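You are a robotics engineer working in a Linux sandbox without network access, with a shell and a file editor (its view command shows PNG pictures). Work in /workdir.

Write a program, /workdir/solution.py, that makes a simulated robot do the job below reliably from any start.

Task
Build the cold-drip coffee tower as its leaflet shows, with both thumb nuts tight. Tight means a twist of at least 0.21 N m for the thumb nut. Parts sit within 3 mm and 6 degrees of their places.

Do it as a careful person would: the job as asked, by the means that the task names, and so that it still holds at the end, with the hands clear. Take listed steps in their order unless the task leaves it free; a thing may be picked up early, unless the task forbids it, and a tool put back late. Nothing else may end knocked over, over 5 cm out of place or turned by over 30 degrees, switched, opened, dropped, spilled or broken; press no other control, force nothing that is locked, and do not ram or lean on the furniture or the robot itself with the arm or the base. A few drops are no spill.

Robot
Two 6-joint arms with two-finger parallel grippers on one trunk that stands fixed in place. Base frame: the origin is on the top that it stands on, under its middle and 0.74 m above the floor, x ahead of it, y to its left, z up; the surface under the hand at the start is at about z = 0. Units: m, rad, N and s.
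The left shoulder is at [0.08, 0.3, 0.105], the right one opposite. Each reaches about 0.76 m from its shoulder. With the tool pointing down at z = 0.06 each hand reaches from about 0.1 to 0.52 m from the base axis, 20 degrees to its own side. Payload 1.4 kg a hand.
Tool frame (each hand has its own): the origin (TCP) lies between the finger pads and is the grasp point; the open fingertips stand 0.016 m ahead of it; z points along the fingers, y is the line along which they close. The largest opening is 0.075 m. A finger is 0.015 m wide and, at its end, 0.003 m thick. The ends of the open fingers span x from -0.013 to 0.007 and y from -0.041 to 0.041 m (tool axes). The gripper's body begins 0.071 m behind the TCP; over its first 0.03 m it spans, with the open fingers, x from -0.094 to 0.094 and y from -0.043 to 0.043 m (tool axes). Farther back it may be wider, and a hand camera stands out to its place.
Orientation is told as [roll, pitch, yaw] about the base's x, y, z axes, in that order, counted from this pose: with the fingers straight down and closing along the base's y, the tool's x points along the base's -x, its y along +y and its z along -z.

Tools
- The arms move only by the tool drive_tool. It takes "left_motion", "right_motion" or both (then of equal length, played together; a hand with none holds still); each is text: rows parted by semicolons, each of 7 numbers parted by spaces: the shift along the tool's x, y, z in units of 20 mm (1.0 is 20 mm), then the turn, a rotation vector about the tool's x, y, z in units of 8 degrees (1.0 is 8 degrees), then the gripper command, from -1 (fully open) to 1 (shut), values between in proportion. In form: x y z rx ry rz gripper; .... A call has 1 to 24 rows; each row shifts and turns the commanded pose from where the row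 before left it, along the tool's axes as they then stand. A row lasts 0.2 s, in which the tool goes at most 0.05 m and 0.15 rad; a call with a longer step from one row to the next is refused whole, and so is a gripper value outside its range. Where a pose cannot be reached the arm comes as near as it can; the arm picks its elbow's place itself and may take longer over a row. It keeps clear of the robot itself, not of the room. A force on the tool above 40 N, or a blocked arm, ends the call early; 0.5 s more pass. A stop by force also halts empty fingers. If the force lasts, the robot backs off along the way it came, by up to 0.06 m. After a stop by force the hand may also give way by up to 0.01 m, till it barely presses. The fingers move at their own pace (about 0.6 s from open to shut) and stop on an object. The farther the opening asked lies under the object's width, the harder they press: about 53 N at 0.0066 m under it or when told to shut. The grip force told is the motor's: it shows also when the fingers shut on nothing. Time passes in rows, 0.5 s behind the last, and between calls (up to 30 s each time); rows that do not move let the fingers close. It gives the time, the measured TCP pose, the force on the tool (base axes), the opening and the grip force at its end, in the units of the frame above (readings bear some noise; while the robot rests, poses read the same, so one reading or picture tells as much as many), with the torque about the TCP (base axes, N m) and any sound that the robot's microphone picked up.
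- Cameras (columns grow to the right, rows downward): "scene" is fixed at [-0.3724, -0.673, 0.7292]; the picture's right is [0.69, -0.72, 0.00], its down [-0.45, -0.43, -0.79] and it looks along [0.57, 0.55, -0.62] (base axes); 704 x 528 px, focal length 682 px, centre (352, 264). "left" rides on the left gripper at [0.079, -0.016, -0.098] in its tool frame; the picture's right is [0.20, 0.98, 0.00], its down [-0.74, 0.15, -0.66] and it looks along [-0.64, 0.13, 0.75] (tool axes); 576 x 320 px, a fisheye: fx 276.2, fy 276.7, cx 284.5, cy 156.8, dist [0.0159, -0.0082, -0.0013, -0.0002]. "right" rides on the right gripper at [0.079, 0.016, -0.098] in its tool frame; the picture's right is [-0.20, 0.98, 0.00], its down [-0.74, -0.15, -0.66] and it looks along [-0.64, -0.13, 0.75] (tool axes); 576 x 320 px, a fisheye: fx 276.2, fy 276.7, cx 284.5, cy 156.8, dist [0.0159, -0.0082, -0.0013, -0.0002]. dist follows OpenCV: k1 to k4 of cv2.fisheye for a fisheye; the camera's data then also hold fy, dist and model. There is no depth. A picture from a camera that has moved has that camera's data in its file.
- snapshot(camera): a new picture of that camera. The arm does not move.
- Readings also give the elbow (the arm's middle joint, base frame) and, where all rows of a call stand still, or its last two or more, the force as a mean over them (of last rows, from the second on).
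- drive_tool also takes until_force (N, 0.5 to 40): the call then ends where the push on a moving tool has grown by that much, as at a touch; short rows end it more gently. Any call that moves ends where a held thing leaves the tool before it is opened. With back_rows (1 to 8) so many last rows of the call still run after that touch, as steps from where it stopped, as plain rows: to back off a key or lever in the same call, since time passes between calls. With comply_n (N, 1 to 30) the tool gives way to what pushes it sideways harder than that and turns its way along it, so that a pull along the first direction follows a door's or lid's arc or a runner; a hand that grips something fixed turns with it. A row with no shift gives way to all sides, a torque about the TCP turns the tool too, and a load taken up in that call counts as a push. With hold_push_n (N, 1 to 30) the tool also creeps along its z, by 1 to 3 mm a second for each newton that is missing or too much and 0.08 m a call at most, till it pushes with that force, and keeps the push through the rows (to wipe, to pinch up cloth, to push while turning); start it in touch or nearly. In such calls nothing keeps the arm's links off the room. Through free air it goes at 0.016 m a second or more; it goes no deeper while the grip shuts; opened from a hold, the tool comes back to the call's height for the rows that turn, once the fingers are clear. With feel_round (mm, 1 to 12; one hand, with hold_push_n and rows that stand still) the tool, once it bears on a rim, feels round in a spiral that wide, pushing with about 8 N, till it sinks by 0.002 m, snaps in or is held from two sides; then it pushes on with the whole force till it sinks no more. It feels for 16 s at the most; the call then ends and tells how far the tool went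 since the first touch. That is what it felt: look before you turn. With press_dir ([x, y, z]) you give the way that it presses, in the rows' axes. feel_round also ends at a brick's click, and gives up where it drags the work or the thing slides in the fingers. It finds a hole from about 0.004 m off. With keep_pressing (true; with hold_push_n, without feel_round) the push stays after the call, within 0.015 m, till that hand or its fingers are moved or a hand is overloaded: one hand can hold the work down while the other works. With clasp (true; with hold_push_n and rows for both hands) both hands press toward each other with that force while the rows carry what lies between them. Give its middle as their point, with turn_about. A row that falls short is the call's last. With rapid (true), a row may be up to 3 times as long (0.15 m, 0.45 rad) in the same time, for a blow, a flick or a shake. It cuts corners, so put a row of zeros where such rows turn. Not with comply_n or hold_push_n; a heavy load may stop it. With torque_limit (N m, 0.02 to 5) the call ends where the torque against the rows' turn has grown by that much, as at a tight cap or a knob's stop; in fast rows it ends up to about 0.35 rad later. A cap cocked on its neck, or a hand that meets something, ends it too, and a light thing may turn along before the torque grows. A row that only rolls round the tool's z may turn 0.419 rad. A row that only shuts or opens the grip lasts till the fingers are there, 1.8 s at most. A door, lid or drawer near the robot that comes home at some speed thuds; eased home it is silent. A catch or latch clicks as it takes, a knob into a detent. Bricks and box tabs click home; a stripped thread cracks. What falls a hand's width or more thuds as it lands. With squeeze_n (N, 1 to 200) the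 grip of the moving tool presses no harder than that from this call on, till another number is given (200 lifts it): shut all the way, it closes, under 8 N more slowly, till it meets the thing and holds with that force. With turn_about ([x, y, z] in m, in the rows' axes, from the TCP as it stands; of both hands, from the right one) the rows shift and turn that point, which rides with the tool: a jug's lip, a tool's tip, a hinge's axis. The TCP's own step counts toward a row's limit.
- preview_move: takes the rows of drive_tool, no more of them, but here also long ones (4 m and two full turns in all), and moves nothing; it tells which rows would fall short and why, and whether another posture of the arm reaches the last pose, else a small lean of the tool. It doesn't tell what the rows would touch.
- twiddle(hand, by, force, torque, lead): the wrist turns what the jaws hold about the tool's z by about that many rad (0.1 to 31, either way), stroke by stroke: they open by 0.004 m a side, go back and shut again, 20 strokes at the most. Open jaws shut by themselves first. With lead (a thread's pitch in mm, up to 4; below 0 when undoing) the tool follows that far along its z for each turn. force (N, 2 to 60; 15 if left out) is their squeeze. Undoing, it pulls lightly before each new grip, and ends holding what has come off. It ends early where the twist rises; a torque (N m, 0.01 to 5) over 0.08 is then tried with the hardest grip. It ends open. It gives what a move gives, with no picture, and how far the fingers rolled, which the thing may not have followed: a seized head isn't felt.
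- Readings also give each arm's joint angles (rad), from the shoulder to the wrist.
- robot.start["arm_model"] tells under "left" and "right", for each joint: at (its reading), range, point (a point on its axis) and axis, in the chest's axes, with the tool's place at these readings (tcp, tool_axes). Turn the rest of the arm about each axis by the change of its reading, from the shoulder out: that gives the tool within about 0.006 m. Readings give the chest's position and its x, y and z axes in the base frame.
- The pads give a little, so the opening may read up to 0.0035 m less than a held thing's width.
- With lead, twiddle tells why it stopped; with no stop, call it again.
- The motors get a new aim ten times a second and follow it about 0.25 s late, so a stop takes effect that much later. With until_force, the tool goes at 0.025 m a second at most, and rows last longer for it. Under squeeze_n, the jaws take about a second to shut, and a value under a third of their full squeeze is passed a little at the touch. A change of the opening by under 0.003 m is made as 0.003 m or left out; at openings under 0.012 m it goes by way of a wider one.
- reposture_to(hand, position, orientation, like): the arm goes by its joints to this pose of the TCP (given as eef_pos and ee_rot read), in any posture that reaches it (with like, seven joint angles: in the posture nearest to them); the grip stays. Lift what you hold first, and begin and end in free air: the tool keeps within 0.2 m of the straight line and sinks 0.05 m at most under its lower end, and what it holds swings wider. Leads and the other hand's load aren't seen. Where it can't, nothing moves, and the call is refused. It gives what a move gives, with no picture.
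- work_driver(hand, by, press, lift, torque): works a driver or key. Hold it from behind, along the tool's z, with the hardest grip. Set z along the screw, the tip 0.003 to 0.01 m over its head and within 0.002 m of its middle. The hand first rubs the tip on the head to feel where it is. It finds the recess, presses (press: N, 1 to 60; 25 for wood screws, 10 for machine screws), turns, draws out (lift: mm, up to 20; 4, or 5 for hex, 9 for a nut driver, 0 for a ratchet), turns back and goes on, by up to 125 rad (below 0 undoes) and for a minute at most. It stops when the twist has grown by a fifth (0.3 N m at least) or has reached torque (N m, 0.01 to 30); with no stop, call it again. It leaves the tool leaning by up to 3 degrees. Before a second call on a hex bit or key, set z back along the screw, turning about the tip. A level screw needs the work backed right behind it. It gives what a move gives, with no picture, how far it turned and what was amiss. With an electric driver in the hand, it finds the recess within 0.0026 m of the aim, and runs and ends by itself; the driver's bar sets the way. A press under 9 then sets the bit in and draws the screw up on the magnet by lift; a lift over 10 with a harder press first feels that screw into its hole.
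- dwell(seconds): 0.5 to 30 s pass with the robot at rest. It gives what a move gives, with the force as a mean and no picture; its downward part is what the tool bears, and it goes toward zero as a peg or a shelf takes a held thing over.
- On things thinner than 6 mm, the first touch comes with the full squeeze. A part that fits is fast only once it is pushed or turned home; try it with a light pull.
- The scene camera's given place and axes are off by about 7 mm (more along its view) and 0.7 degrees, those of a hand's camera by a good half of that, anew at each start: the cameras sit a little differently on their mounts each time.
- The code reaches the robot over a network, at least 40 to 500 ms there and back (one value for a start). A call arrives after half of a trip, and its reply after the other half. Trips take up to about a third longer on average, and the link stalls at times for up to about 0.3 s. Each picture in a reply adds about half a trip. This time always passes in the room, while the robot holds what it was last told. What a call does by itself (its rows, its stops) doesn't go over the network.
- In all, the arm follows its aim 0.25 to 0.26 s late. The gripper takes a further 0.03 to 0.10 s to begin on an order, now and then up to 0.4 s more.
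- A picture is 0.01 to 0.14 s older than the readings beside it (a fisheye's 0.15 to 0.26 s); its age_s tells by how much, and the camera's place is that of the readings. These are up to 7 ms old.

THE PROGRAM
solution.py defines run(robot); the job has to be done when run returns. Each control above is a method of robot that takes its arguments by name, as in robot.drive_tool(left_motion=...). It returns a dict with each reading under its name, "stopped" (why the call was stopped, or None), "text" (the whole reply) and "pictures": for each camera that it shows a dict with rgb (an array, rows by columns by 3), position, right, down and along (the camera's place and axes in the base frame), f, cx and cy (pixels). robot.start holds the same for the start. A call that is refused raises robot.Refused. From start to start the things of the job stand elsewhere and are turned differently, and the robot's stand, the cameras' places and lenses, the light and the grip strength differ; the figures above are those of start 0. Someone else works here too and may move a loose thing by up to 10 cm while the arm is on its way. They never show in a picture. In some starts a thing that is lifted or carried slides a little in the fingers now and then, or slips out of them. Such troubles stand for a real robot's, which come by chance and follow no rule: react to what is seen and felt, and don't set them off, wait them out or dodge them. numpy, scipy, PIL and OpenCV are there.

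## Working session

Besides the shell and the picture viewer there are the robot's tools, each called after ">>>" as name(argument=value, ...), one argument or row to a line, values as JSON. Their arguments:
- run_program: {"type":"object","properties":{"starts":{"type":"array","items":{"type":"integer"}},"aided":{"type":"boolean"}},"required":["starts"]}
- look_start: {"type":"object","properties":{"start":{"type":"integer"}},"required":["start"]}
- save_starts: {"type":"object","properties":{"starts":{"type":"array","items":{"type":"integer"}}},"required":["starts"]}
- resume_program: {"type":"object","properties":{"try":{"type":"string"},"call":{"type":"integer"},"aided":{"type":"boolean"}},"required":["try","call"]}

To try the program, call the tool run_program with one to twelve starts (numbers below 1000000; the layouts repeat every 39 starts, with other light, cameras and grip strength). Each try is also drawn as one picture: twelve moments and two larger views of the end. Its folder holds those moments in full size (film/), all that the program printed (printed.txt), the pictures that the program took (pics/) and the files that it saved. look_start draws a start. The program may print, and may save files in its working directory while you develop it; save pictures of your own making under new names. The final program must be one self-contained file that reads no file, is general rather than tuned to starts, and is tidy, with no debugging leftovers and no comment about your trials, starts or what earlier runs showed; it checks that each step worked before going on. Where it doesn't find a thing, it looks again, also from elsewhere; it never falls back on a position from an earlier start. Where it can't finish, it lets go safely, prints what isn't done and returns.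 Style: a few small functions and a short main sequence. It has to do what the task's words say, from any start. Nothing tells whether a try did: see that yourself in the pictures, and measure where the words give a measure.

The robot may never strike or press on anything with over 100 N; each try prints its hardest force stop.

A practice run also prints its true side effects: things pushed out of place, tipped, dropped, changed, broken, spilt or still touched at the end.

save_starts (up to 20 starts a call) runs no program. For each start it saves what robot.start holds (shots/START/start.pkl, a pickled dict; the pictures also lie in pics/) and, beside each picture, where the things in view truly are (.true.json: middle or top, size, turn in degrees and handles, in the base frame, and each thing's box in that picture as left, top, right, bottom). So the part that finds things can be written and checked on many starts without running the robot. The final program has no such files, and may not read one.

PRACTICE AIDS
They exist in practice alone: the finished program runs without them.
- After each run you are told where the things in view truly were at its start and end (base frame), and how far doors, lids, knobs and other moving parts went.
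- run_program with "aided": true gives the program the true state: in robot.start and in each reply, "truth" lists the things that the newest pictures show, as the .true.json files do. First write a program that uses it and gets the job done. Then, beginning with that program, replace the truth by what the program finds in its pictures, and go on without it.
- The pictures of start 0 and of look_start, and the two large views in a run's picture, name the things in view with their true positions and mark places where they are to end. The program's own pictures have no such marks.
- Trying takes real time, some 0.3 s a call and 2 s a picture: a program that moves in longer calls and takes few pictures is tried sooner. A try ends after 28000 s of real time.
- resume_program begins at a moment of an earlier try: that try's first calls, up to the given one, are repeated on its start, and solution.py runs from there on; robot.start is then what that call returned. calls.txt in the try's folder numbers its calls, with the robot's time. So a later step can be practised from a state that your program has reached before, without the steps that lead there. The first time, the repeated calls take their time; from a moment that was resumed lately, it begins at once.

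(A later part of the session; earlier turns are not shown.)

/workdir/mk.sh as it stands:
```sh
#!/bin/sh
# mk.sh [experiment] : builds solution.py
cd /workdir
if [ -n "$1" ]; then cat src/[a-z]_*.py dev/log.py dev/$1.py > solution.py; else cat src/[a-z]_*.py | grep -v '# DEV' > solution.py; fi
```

```bash
cd /workdir && ls -d runs/026* | wc -l; for d in runs/026_start*; do echo -n "${d#runs/} "; grep -h "REVIEW" $d/out.txt | sed -E 's/.*(grounds[^;]*;) (strainer[^;]*;).*(lid .*)/\1 \2 \3/' | tr '\n' '|' | tr -s ' '; echo; grep -h "CENTRE" $d/out.txt | tr -s ' '; done; grep -n "nut\|STROKE\|PRINT" runs/026_start329/out.txt | grep -v " look " | tail -50 | cut -c1-230
```

```text
10
026_start302 grounds [-0.2 1.2 0.8] m0; strainer [-0.9 0.9 0.2] m0; lid [0.3 0.5 0.4] m0|
026_start314 grounds [ 0.8 -0.9 0.8] m0; strainer [ 0.9 -1. 0.4] m0; lid [-0.3 0.4 0.2] m0|
026_start317 grounds [ 0.6 -0.1 0.8] m0; strainer [0.3 0.3 0.4] m0; lid [-1.5 1.1 0.3] m1|grounds [ 0.7 -0.2 0.9] m0; strainer [-0. 0.5 0.3] m0; lid [ 0.9 -2.2 0.5] m0|grounds [0.7 0.5 0.8] m0; strainer [0.1 0.4 0.6] m0; lid [-1.9 -0.3 0.3] m0|grounds [0.6 0.4 0.8] m0; strainer [0.5 0.1 0.5] m0; lid [ 0.5 -0.6 0.4] m0|
[1101 t=1996 r=5315] CENTRE flask [-0.2 -0.1] lid [-1.5 1.1] 
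[1118 t=2024 r=5372] CENTRED flask [ 0.3 -0.7] lid [ 0.2 -1.1] 
[1140 t=2087 r=5436] CENTRE flask [ 0.7 -1. ] lid [ 0.9 -2.2] 
[1159 t=2124 r=5501] CENTRED flask [-0.3 1.6] lid [-1.6 -0.5] 
[1181 t=2187 r=5568] CENTRE flask [-2.1 0.8] lid [-1.9 -0.3] 
[1197 t=2216 r=5628] CENTRED flask [-0.9 0.4] lid [-0.2 -1. ] 
026_start323 grounds [-0.2 -0.6 1. ] m0; strainer [ 0.7 -0.5 0.6] m0; lid [-0.1 0.1 0.4] m0|
026_start329 grounds [-1.3 0.8 0.7] m0; strainer [-2. 1.8 0.3] m0; lid [0.3 0.1 0.5] m0|grounds [-1.3 -0.1 0.7] m0; strainer [-1.6 0.8 -0.1] m3; lid [0.7 0.1 0.4] m0|grounds [ 1.3 -0.8 0.7] m0; strainer [-0.7 -0.7 0.3] m0; lid [0.6 0.2 0.6] m0|
[1129 t=2346 r=5854] CENTRE grounds [-1.3 0.8] strainer [-2. 1.8] 
[1145 t=2381 r=5911] CENTRED grounds [-1.4 0.3] strainer [-2. 1.8] 
[1167 t=2453 r=5992] CENTRE grounds [-1.3 -0.1] strainer [-1.6 0.8] 
[1181 t=2485 r=6039] CENTRED grounds [ 1. -0.4] strainer [-1.1 0.7] 
026_start334 grounds [-0.3 2.3 0.7] m0; strainer [-1.5 2.3 -0.3] m0; lid [0.5 2.1 0.2] m0|grounds [-0.5 1.1 1. ] m0; strainer [-1.6 1.1 -0.4] m0; lid [0.6 1.9 0.1] m0|grounds [-1.5 2.9 1.1] m0; strainer [-1.8 1.7 -0.2] m0; lid [2.2 0.5 0.3] m0|grounds [-1.9 0.2 0.7] m0; strainer [-3. 1.6 0. ] m0; lid [2.4 0.9 0.2] m0|grounds [-1.5 0.1 0.8] m0; strainer [-2. 0.9 0.1] m0; lid [-1.9 1.6 0.3] m0|grounds [-0.8 3.6 0.8] m0; strainer [-0.3 0.1 0.3] m0; lid [-1.7 2.3 0.3] m0|grounds [ 0.2 -0.1 0.8] m0; strainer [-0.4 1.1 0.4] m0; lid [0.6 0.9 0.3] m0|
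[1217 t=2169 r=5890] CENTRE grounds [-0.3 2.3] strainer [-1.5 2.3] 
[1239 t=2221 r=5974] CENTRED grounds [-0.5 1.5] strainer [-1. 2.2] 
[1264 t=2302 r=6066] CENTRE flask [-0.9 1.7] lid [0.6 1.9] 
[1287 t=2344 r=6144] CENTRED flask [1.6 0.4] lid [ 4.4 -1.2] 
[1312 t=2419 r=6240] CENTRE grounds [-1.5 2.9] strainer [-1.8 1.7] 
[1335 t=2474 r=6333] CENTRED grounds [-1.7 0.6] strainer [-2.1 2.1] 
[1362 t=2565 r=6433] CENTRE flask [2. 0.2] lid [2.4 0.9] 
[1380 t=2602 r=6494] CENTRED flask [-0.6 0.5] lid [-0.6 1.6] 
[1405 t=2678 r=6580] CENTRE grounds [-1.5 0.1] strainer [-2. 0.9] 
[1422 t=2708 r=6629] CENTRED grounds [0.2 0.3] strainer [-1.1 0.6] 
[1449 t=2789 r=6714] CENTRE flask [-1.7 0.8] lid [-1.7 2.3] 
[1470 t=2828 r=6779] CENTRED flask [ 0.8 -1. ] lid [0.8 0.2] 
026_start336 grounds [0.1 0.8 0.8] m0; strainer [1.5 1.4 0.2] m0; lid [-0.9 -0.4 0.7] m0|grounds [-0.8 -1.9 0.7] m0; strainer [ 0. -1.3 0.6] m0; lid [-0.9 -0.4 0.7] m0|
[1068 t=1772 r=5158] CENTRE grounds [0.1 0.8] strainer [1.5 1.4] 
[1088 t=1807 r=5225] CENTRED grounds [-1.3 -1. ] strainer [ 0.9 -0.4] 
026_start337 grounds [ 0.3 -1.5 0.6] m0; strainer [ 0.2 -2.3 0.4] m0; lid [-1.7 -0.4 0.3] m0|grounds [1. 1.5 0.6] m0; strainer [-0. 0.2 0.4] m0; lid [-2.5 -0.4 0.2] m0|grounds [0.5 1.5 0.7] m0; strainer [-0.2 0.3 0.5] m0; lid [-0.6 -0.2 0.2] m0|
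[989 t=1905 r=5161] CENTRE grounds [ 0.3 -1.5] strainer [ 0.2 -2.3] 
[1011 t=1949 r=5233] CENTRED grounds [0.9 1.1] strainer [0.5 0.2] 
[1034 t=2025 r=5323] CENTRE flask [-1.5 0.5] lid [-2.5 -0.4] 
[1053 t=2062 r=5384] CENTRED flask [-0.4 -1.3] lid [ 0.2 -0.1] 
026_start344 grounds [-0.1 0.5 0.8] m0; strainer [-0.2 1.2 0.1] m0; lid [-1.1 -0.2 0.5] m0|
026_start348 grounds [-1. -1.5 0.7] m0; strainer [-1.7 -1.2 0.6] m0; lid [-1.4 0.2 0.5] m0|grounds [ 0.1 -0.2 0.9] m0; strainer [-0.3 -0.2 0.5] m0; lid [-1.3 0.9 0.8] m0|
[1121 t=2151 r=6450] CENTRE grounds [-1. -1.5] strainer [-1.7 -1.2] 
[1139 t=2183 r=6511] CENTRED grounds [-0.3 -0.7] strainer [-0.8 -0.7] 
461:[660 t=1362 r=2974]   STROKE 85 free z 210.83 w 0.0414 0.1 F [-4.7, 3.4, -4.5] M 0.04 before: nut None None base None None None TW 
468:[669 t=1380 r=3044]   STROKE 85 free z 210.49 w 0.0414 0.0 F [-4.8, 4.3, -3.5] M 0.03 before: nut None None base None None None TW 
475:[676 t=1395 r=3115]   STROKE 84 free z 210.18 w 0.0417 0.1 F [-4.3, 3.6, -4.7] M 0.05 before: nut None None base None None None TW 
482:[685 t=1413 r=3187]   STROKE 85 free z 209.84 w 0.0414 0.1 F [-1.7, 1.7, -1.5] M 0.06 before: nut None None base None None None TW 
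489:[693 t=1429 r=3257]   STROKE 85 free z 209.59 w 0.042 0.0 F [-4.6, 2.3, -3.9] M 0.08 before: nut None None base None None None TW 
496:[700 t=1444 r=3323]   STROKE 85 free z 209.34 w 0.0412 0.1 F [-4.4, 2.9, -4.8] M 0.03 before: nut None None base None None None TW 
503:[706 t=1458 r=3387]   STROKE 85 free z 209.06 w 0.0412 0.1 F [-2.8, 2.7, -3.1] M 0.05 before: nut None None base None None None TW 
510:[713 t=1472 r=3458]   STROKE 85 free z 208.75 w 0.0414 0.0 F [-4.2, 2.6, -2.6] M 0.06 before: nut None None base None None None TW 
517:[720 t=1487 r=3526]   STROKE 84 free z 208.42 w 0.0414 0.1 F [-4.3, 3.3, -4.4] M 0.06 before: nut None None base None None None TW 
524:[727 t=1502 r=3584]   STROKE 85 free z 208.12 w 0.042 0.1 F [-5.2, 5.0, -5.2] M 0.07 before: nut None None base None None None TW 
531:[733 t=1516 r=3642]   STROKE 84 free z 207.83 w 0.0417 0.0 F [-4.8, 4.0, -3.9] M 0.05 before: nut None None base None None None TW 
538:[740 t=1531 r=3704]   STROKE 85 free z 207.58 w 0.0412 0.0 F [-5.1, 3.8, -4.3] M 0.08 before: nut None None base None None None TW 
545:[748 t=1547 r=3772]   STROKE 84 free z 207.30 w 0.0412 0.1 F [-4.4, 4.1, -4.3] M 0.05 before: nut None None base None None None TW 
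552:[755 t=1562 r=3829]   STROKE 85 free z 206.94 w 0.042 0.0 F [-4.1, 4.1, -4.6] M 0.04 before: nut None None base None None None TW 
559:[761 t=1575 r=3878]   STROKE 84 free z 206.66 w 0.0417 0.0 F [-5.0, 3.8, -4.6] M 0.08 before: nut None None base None None None TW 
566:[767 t=1589 r=3932]   STROKE 84 free z 206.39 w 0.0414 0.0 F [-4.2, 3.2, -4.2] M 0.06 before: nut None None base None None None TW 
573:[773 t=1603 r=3982]   STROKE 84 free z 206.09 w 0.0414 0.1 F [-5.1, 4.0, -3.8] M 0.04 before: nut None None base None None None TW 
580:[790 t=1632 r=4125]   STROKE 67 firm z 205.96 w 0.0412 0.1 F [-0.5, 0.7, -0.8] M 0.03 before: nut None None base None None None TW [17, 7, 12, 12, 19, 29, 31, 35, 46, 50]
587:[802 t=1651 r=4186]   STROKE 25 firm z 205.94 w 0.042 0.0 F [0.2, 0.6, 0.6] M -0.01 before: nut None None base None None None TW [39, 4, 46, 65]
588:[803 t=1654 r=4188] DONE screw nut setbacks 4  [-74.7  -1.4 205.9]
590:[803 t=1654 r=4190] TAKE nut right cost 3.0 at [-6.1596 -2.2419 20.6179] t 35
605:[818 t=1684 r=4231]  ENTER nut drop 0.0
619:[840 t=1722 r=4310] DONE mount nut setbacks 0  [ 75.1  -0.3 213. ]
631:[853 t=1752 r=4368]   STROKE 110 free z 212.87 w 0.042 0.1 F [-4.6, 1.8, -4.2] M 0.07 before: nut None None base None None None TW 
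638:[859 t=1766 r=4417]   STROKE 109 free z 212.46 w 0.0414 0.1 F [-5.4, 1.8, -4.2] M 0.07 before: nut None None base None None None TW 
645:[867 t=1784 r=4466]   STROKE 109 free z 212.07 w 0.042 0.1 F [-5.7, 2.2, -4.1] M 0.03 before: nut None None base None None None TW 
652:[874 t=1801 r=4515]   STROKE 109 free z 211.64 w 0.0414 0.1 F [-4.7, 1.0, -3.9] M 0.04 before: nut None None base None None None TW 
659:[881 t=1818 r=4564]   STROKE 110 free z 211.27 w 0.042 0.0 F [-3.9, 0.8, -3.2] M 0.05 before: nut None None base None None None TW 
666:[887 t=1833 r=4610]   STROKE 110 free z 210.91 w 0.0414 0.1 F [-3.4, 0.7, -2.7] M 0.08 before: nut None None base None None None TW 
673:[893 t=1849 r=4657]   STROKE 110 free z 210.52 w 0.0412 0.0 F [-5.6, 1.5, -4.3] M 0.05 before: nut None None base None None None TW 
680:[900 t=1866 r=4707]   STROKE 109 free z 210.10 w 0.0414 0.1 F [-5.6, 0.6, -4.7] M 0.09 before: nut None None base None None None TW 
687:[906 t=1881 r=4751]   STROKE 110 free z 209.70 w 0.042 0.1 F [-4.1, -0.2, -3.3] M 0.06 before: nut None None base None None None TW 
694:[912 t=1897 r=4795]   STROKE 110 free z 209.35 w 0.0412 0.1 F [-5.3, 2.2, -4.2] M 0.06 before: nut None None base None None None TW 
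701:[919 t=1914 r=4838]   STROKE 110 free z 208.98 w 0.0412 0.1 F [-5.3, 1.3, -4.1] M 0.1 before: nut None None base None None None TW 
708:[925 t=1929 r=4882]   STROKE 110 free z 208.59 w 0.0414 0.0 F [-6.3, 1.7, -3.8] M 0.04 before: nut None None base None None None TW 
715:[932 t=1946 r=4928]   STROKE 110 free z 208.17 w 0.0412 0.0 F [-5.4, 0.6, -3.2] M 0.05 before: nut None None base None None None TW 
722:[941 t=1965 r=4978]   STROKE 110 free z 207.76 w 0.0414 0.1 F [-4.8, 1.3, -4.0] M 0.07 before: nut None None base None None None TW 
729:[947 t=1980 r=5024]   STROKE 110 free z 207.43 w 0.042 0.0 F [-4.7, 1.6, -4.3] M 0.05 before: nut None None base None None None TW 
736:[953 t=1996 r=5072]   STROKE 110 free z 207.04 w 0.042 0.0 F [-4.1, 2.3, -4.3] M 0.05 before: nut None None base None None None TW 
743:[960 t=2012 r=5128]   STROKE 110 free z 206.69 w 0.0417 0.1 F [-3.0, 1.0, -2.6] M 0.05 before: nut None None base None None None TW 
750:[966 t=2028 r=5174]   STROKE 110 free z 206.27 w 0.042 0.0 F [-5.9, 1.6, -5.0] M 0.06 before: nut None None base None None None TW 
757:[986 t=2062 r=5315]   STROKE 68 firm z 206.17 w 0.042 0.0 F [1.4, 0.0, -0.5] M -0.01 before: nut None None base None None None TW [16, 15, 14, 14, 11, 12, 12, 7, 12, 12]
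764:[1004 t=2093 r=5423]   STROKE 68 firm z 206.00 w 0.0417 0.0 F [-0.5, 0.7, -0.3] M -0.01 before: nut None None base None None None TW [15, 15, 16, 13, 16, 13, 15, 14, 13, 12]
771:[1021 t=2120 r=5511]   STROKE 41 firm z 205.75 w 0.0417 0.1 F [0.2, -0.3, -0.5] M 0.0 before: nut None None base None None None TW [19, 13, 18, 34, 38, 51]
778:[1031 t=2135 r=5556]   STROKE 5 firm z 205.86 w 0.0414 0.1 F [-0.6, -0.6, 1.0] M -0.03 before: nut None None base None None None TW [57]
779:[1032 t=2138 r=5558] DONE screw nut setbacks 0  [ 75.7  -0.4 205.9]
852:[1129 t=2346 r=5854] REVIEW None carafe [-0.1  0.5  1. ] m0; tube [-1.  -0.6  0.5] m0; tube [-0.7 -0.4  0.3] m0; shelf [-0.7 -0.7  0.4] m0; grounds [-1.3  0.8  0.7] m0; strainer [-2.   1.8  0.3] m0; tube [-0.8 -0.7  0.9] m0; t
876:[1167 t=2453 r=5992] REVIEW None carafe [-0.4  0.9  0.9] m0; tube [-1.1 -0.5  0.5] m0; tube [-0.5 -0.2  0.3] m0; shelf [-0.5 -0.3  0.5] m0; grounds [-1.3 -0.1  0.7] m0; strainer [-1.6  0.8 -0.1] m3; tube [-0.8 -0.1  0.9] m0; t
900:[1204 t=2559 r=6120] REVIEW None carafe [0.  1.  0.8] m0; tube [-0.7 -0.6  0.5] m0; tube [-0.2 -0.2  0.2] m0; shelf [-0.3 -0.2  0.3] m0; grounds [ 1.3 -0.8  0.7] m0; strainer [-0.7 -0.7  0.3] m0; tube [-0.8 -0.1  0.9] m0; tube
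901:[1205 t=2566 r=6126] PRINT The tower is built. 
```

```bash
cd /workdir && export OMP_NUM_THREADS=1 OPENBLAS_NUM_THREADS=1 && diff -r src src_026 && ./mk.sh && cp solution.py solution_027.py && python3 -c "import solution; print('imports')" && grep -c -i -E "DEV|truth|open\(|pickle|say\(|imwrite|imread" solution.py; diff solution_025.py solution.py | grep -c '^[<>]'; for d in runs/026_start*; do echo -n "${d#runs/026_} last twists (0.01 N m): "; grep -B1 "DONE screw" $d/out.txt | grep -o "TW \[.*" | python3 -c "import sys; print([max(eval(l[3:])) for l in sys.stdin])"; done; grep -h "PRINT Setback" -B3 runs/026_start329/out.txt | grep -E "grip|PRINT" | cut -c1-120
```

```text
imports
0
24
start302 last twists (0.01 N m): [55, 57]
start314 last twists (0.01 N m): [64, 55]
start317 last twists (0.01 N m): [68, 64]
start323 last twists (0.01 N m): [60, 60]
start329 last twists (0.01 N m): [65, 57]
start334 last twists (0.01 N m): [62, 68]
start336 last twists (0.01 N m): [64, 65]
start337 last twists (0.01 N m): [58, 64]
start344 last twists (0.01 N m): [46, 50]
start348 last twists (0.01 N m): [57, 57]
[432 t=872 r=1909] PRINT Setback at the nut: the nut is not where it was. 
[590 t=1224 r=2643]   grip l 0.0 -> 0.0 0.1
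[590 t=1224 r=2643] PRINT Setback at the nut: the nut is not between the fingers. 
[598 t=1239 r=2673]   grip l 0.0 -> 0.0 43.1
[598 t=1239 r=2673] PRINT Setback at the nut: the nut is not between the fingers. 
[614 t=1270 r=2728]   grip l 0.0 -> 0.0 38.6
[614 t=1270 r=2728] PRINT Setback at the nut: the nut is not between the fingers. 
[627 t=1297 r=2794]   grip l 0.0 -> 0.0 42.8
[627 t=1297 r=2794] PRINT Setback at the nut: the nut is not between the fingers. 
```

>>> run_program(
  starts=[352,360,371],
  aided=false,
)

```text
start 352: the program ran to its end; ended at 1878 s after 1187 calls; force stops 0; side effects: none; picture: runs/027_start352/film.png
truly, at the start (base frame, m): tower base middle [0.236, 0.207, 0.12], turned -12.0 degrees; coffee carafe middle [0.426, 0.106, 0.043], turned 12.0 degrees; spacer tube middle [0.22, 0.015, 0.05], turned -90.0 degrees; spacer tube middle [0.285, 0.014, 0.05], turned -90.0 degrees; spacer tube middle [0.22, -0.045, 0.05], turned -90.0 degrees; spacer tube middle [0.285, -0.046, 0.05], turned -90.0 degrees; tower shelf middle [0.165, 0.534, 0.015], turned 84.0 degrees; tower shelf middle [0.338, 0.457, 0.015], turned 178.0 degrees; grounds cylinder middle [0.188, 0.358, 0.037], turned 56.0 degrees; coffee strainer middle [0.448, 0.571, 0.033], turned -158.0 degrees; water flask middle [0.168, -0.101, 0.05], turned 0.0 degrees; flask lid middle [0.431, -0.068, 0.025], turned 57.0 degrees; thumb nut middle [0.331, -0.158, 0.017], turned -107.0 degrees; thumb nut middle [0.237, -0.101, 0.017], turned 131.0 degrees; blue work board middle [0.321, 0.184, 0.016], turned -90.0 degrees; coffee tower leaflet middle [0.603, 0.47, 0.133], turned -90.0 degrees
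truly, at the end (base frame, m): tower base middle [0.234, 0.207, 0.12], turned -11.0 degrees; coffee carafe middle [0.233, 0.206, 0.069], turned 62.0 degrees; spacer tube middle [0.16, 0.22, 0.166], turned -15.0 degrees; spacer tube middle [0.307, 0.192, 0.076], turned -101.0 degrees; spacer tube middle [0.307, 0.192, 0.166], turned -66.0 degrees; spacer tube middle [0.16, 0.22, 0.076], turned -93.0 degrees; tower shelf middle [0.234, 0.206, 0.211], turned -11.0 degrees; tower shelf middle [0.234, 0.206, 0.121], turned 169.0 degrees; grounds cylinder middle [0.233, 0.206, 0.137], turned 23.0 degrees; coffee strainer middle [0.233, 0.207, 0.153], turned 88.0 degrees; water flask middle [0.233, 0.206, 0.234], turned 26.0 degrees; flask lid middle [0.233, 0.207, 0.281], turned 106.0 degrees; thumb nut middle [0.16, 0.221, 0.223], turned -76.0 degrees; thumb nut middle [0.307, 0.193, 0.223], turned -14.0 degrees
Setback at the carafe: the carafe is not where it was.
The tower is built.

start 360: the program ran to its end; ended at 2118 s after 1181 calls; force stops 0; side effects: none; picture: runs/027_start360/film.png
truly, at the start (base frame, m): tower base middle [0.3, 0.19, 0.12], turned -90.0 degrees; coffee carafe middle [0.444, 0.551, 0.043], turned -61.0 degrees; spacer tube middle [0.235, 0.02, 0.05], turned -90.0 degrees; spacer tube middle [0.3, 0.02, 0.05], turned -90.0 degrees; spacer tube middle [0.235, -0.04, 0.05], turned -90.0 degrees; spacer tube middle [0.3, -0.04, 0.05], turned -90.0 degrees; tower shelf middle [0.162, 0.479, 0.014], turned -138.0 degrees; tower shelf middle [0.32, 0.45, 0.015], turned -90.0 degrees; grounds cylinder middle [0.413, 0.408, 0.037], turned -96.0 degrees; coffee strainer middle [0.434, 0.3, 0.033], turned 17.0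 degrees; water flask middle [0.173, 0.22, 0.05], turned -89.0 degrees; flask lid middle [0.421, 0.123, 0.025], turned 59.0 degrees; thumb nut middle [0.187, 0.086, 0.017], turned -66.0 degrees; thumb nut middle [0.507, -0.146, 0.012], turned 39.0 degrees; blue work board middle [0.335, 0.19, 0.016], turned -90.0 degrees; coffee tower leaflet middle [0.603, 0.47, 0.133], turned -90.0 degrees
truly, at the end (base frame, m): tower base middle [0.301, 0.191, 0.12], turned -91.0 degrees; coffee carafe middle [0.3, 0.191, 0.069], turned 27.0 degrees; spacer tube middle [0.299, 0.117, 0.076], turned -10.0 degrees; spacer tube middle [0.302, 0.266, 0.166], turned -88.0 degrees; spacer tube middle [0.303, 0.265, 0.076], turned -143.0 degrees; spacer tube middle [0.299, 0.116, 0.166], turned -84.0 degrees; tower shelf middle [0.301, 0.191, 0.211], turned 88.0 degrees; tower shelf middle [0.301, 0.191, 0.121], turned -91.0 degrees; grounds cylinder middle [0.301, 0.191, 0.137], turned 161.0 degrees; coffee strainer middle [0.302, 0.191, 0.153], turned 57.0 degrees; water flask middle [0.3, 0.19, 0.234], turned -135.0 degrees; flask lid middle [0.3, 0.19, 0.281], turned 145.0 degrees; thumb nut middle [0.302, 0.266, 0.223], turned -90.0 degrees; thumb nut middle [0.299, 0.116, 0.223], turned 118.0 degrees
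Setback at the grounds: the grounds is not where it was.
The tower is built.

start 371: the program ran to its end; ended at 2139 s after 1112 calls; force stops 0; side effects: none; picture: runs/027_start371/film.png
truly, at the start (base frame, m): tower base middle [0.281, 0.124, 0.12], turned -79.0 degrees; coffee carafe middle [0.432, 0.238, 0.043], turned -172.0 degrees; spacer tube middle [0.231, -0.083, 0.05], turned -90.0 degrees; spacer tube middle [0.296, -0.084, 0.05], turned -90.0 degrees; spacer tube middle [0.231, -0.143, 0.05], turned -90.0 degrees; spacer tube middle [0.296, -0.144, 0.05], turned -90.0 degrees; tower shelf middle [0.217, 0.347, 0.015], turned -90.0 degrees; tower shelf middle [0.317, 0.346, 0.015], turned -90.0 degrees; grounds cylinder middle [0.28, 0.486, 0.037], turned -22.0 degrees; coffee strainer middle [0.455, 0.475, 0.033], turned -126.0 degrees; water flask middle [0.488, 0.078, 0.05], turned -43.0 degrees; flask lid middle [0.361, -0.031, 0.025], turned 86.0 degrees; thumb nut middle [0.304, -0.308, 0.017], turned -93.0 degrees; thumb nut middle [0.159, -0.151, 0.012], turned 80.0 degrees; coffee tower leaflet middle [0.603, 0.37, 0.133], turned -90.0 degrees; blue work board middle [0.331, 0.086, 0.016], turned -90.0 degrees
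truly, at the end (base frame, m): tower base middle [0.281, 0.125, 0.12], turned -79.0 degrees; coffee carafe middle [0.28, 0.126, 0.069], turned 106.0 degrees; spacer tube middle [0.267, 0.199, 0.076], turned -60.0 degrees; spacer tube middle [0.267, 0.199, 0.166], turned -46.0 degrees; spacer tube middle [0.296, 0.051, 0.076], turned -48.0 degrees; spacer tube middle [0.296, 0.052, 0.166], turned -17.0 degrees; tower shelf middle [0.281, 0.125, 0.211], turned 101.0 degrees; tower shelf middle [0.281, 0.126, 0.121], turned -79.0 degrees; grounds cylinder middle [0.281, 0.126, 0.137], turned -134.0 degrees; coffee strainer middle [0.282, 0.125, 0.153], turned 171.0 degrees; water flask middle [0.281, 0.124, 0.234], turned -46.0 degrees; flask lid middle [0.281, 0.124, 0.281], turned 19.0 degrees; thumb nut middle [0.296, 0.052, 0.223], turned -94.0 degrees; thumb nut middle [0.267, 0.199, 0.223], turned 166.0 degrees
Setback at the tube: the nut is not where it was.
Setback at the grounds: stopped in row 6 (left hand): the held thing left the tool; the commanded pose is now the measured one.
The tower is built.
```

```bash
cd /workdir && cmp solution.py runs/027_start371/solution.py && echo "solution.py is the file that ran last" && python3 - <<'E'
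import cv2,glob,numpy as np
rows=[]
for s in 352,360,371:
    fs=sorted(glob.glob('runs/027_start%d/pics/*t.png'%s),key=lambda f:int(f.split('/')[-1].split('_')[0]))
    end=cv2.imread(sorted(glob.glob('runs/027_start%d/film/*.png'%s))[-1])
    rows.append(np.hstack([cv2.resize(end,(427,320))]+[cv2.imread(f)[::-1,::-1] for f in (fs[-6],fs[-1])]))
cv2.imwrite('/tmp/end27.png',np.vstack(rows))
E
grep -h -E "left the tool|slid in|not between" runs/02[567]_start*/printed.txt | cut -c1-60 | sort | uniq -c; grep -l "left the tool" runs/02[567]_start*/printed.txt
```

```text
solution.py is the file that ran last
      1 Setback at the grounds: stopped in row 6 (left hand): the he
      1 Setback at the nut: stopped in row 6 (left hand): the held t
      1 Setback at the nut: stopped in row 7 (right hand): the held 
      4 Setback at the nut: the nut is not between the fingers.
runs/025_start291/printed.txt
runs/026_start314/printed.txt
runs/027_start371/printed.txt
```

View /tmp/end27.png

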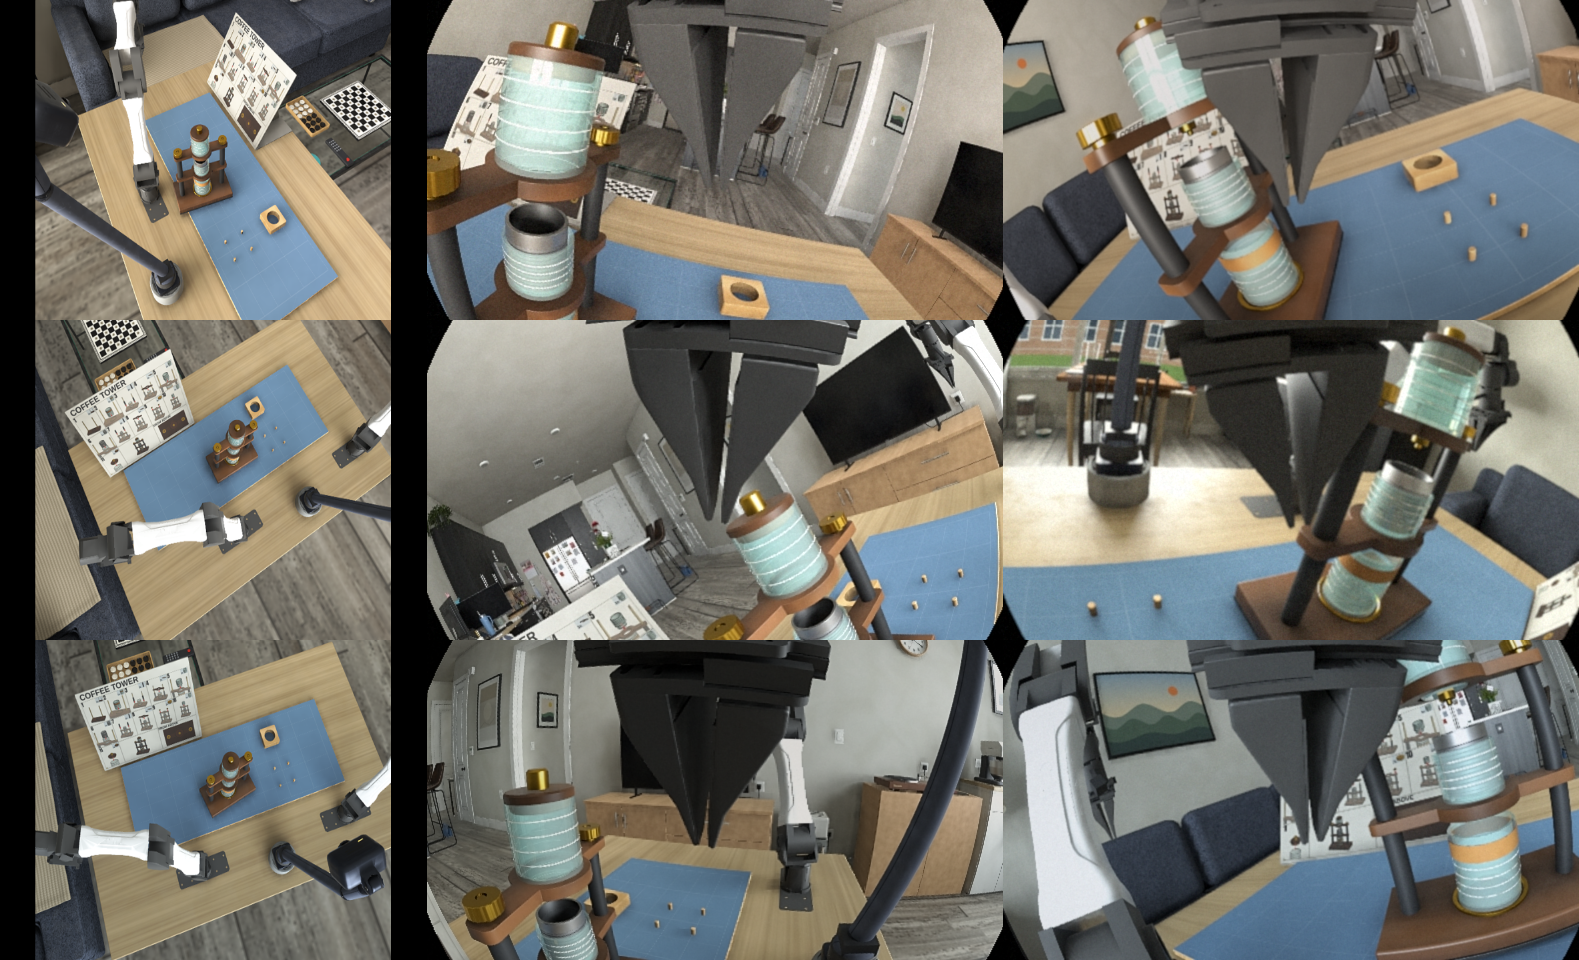

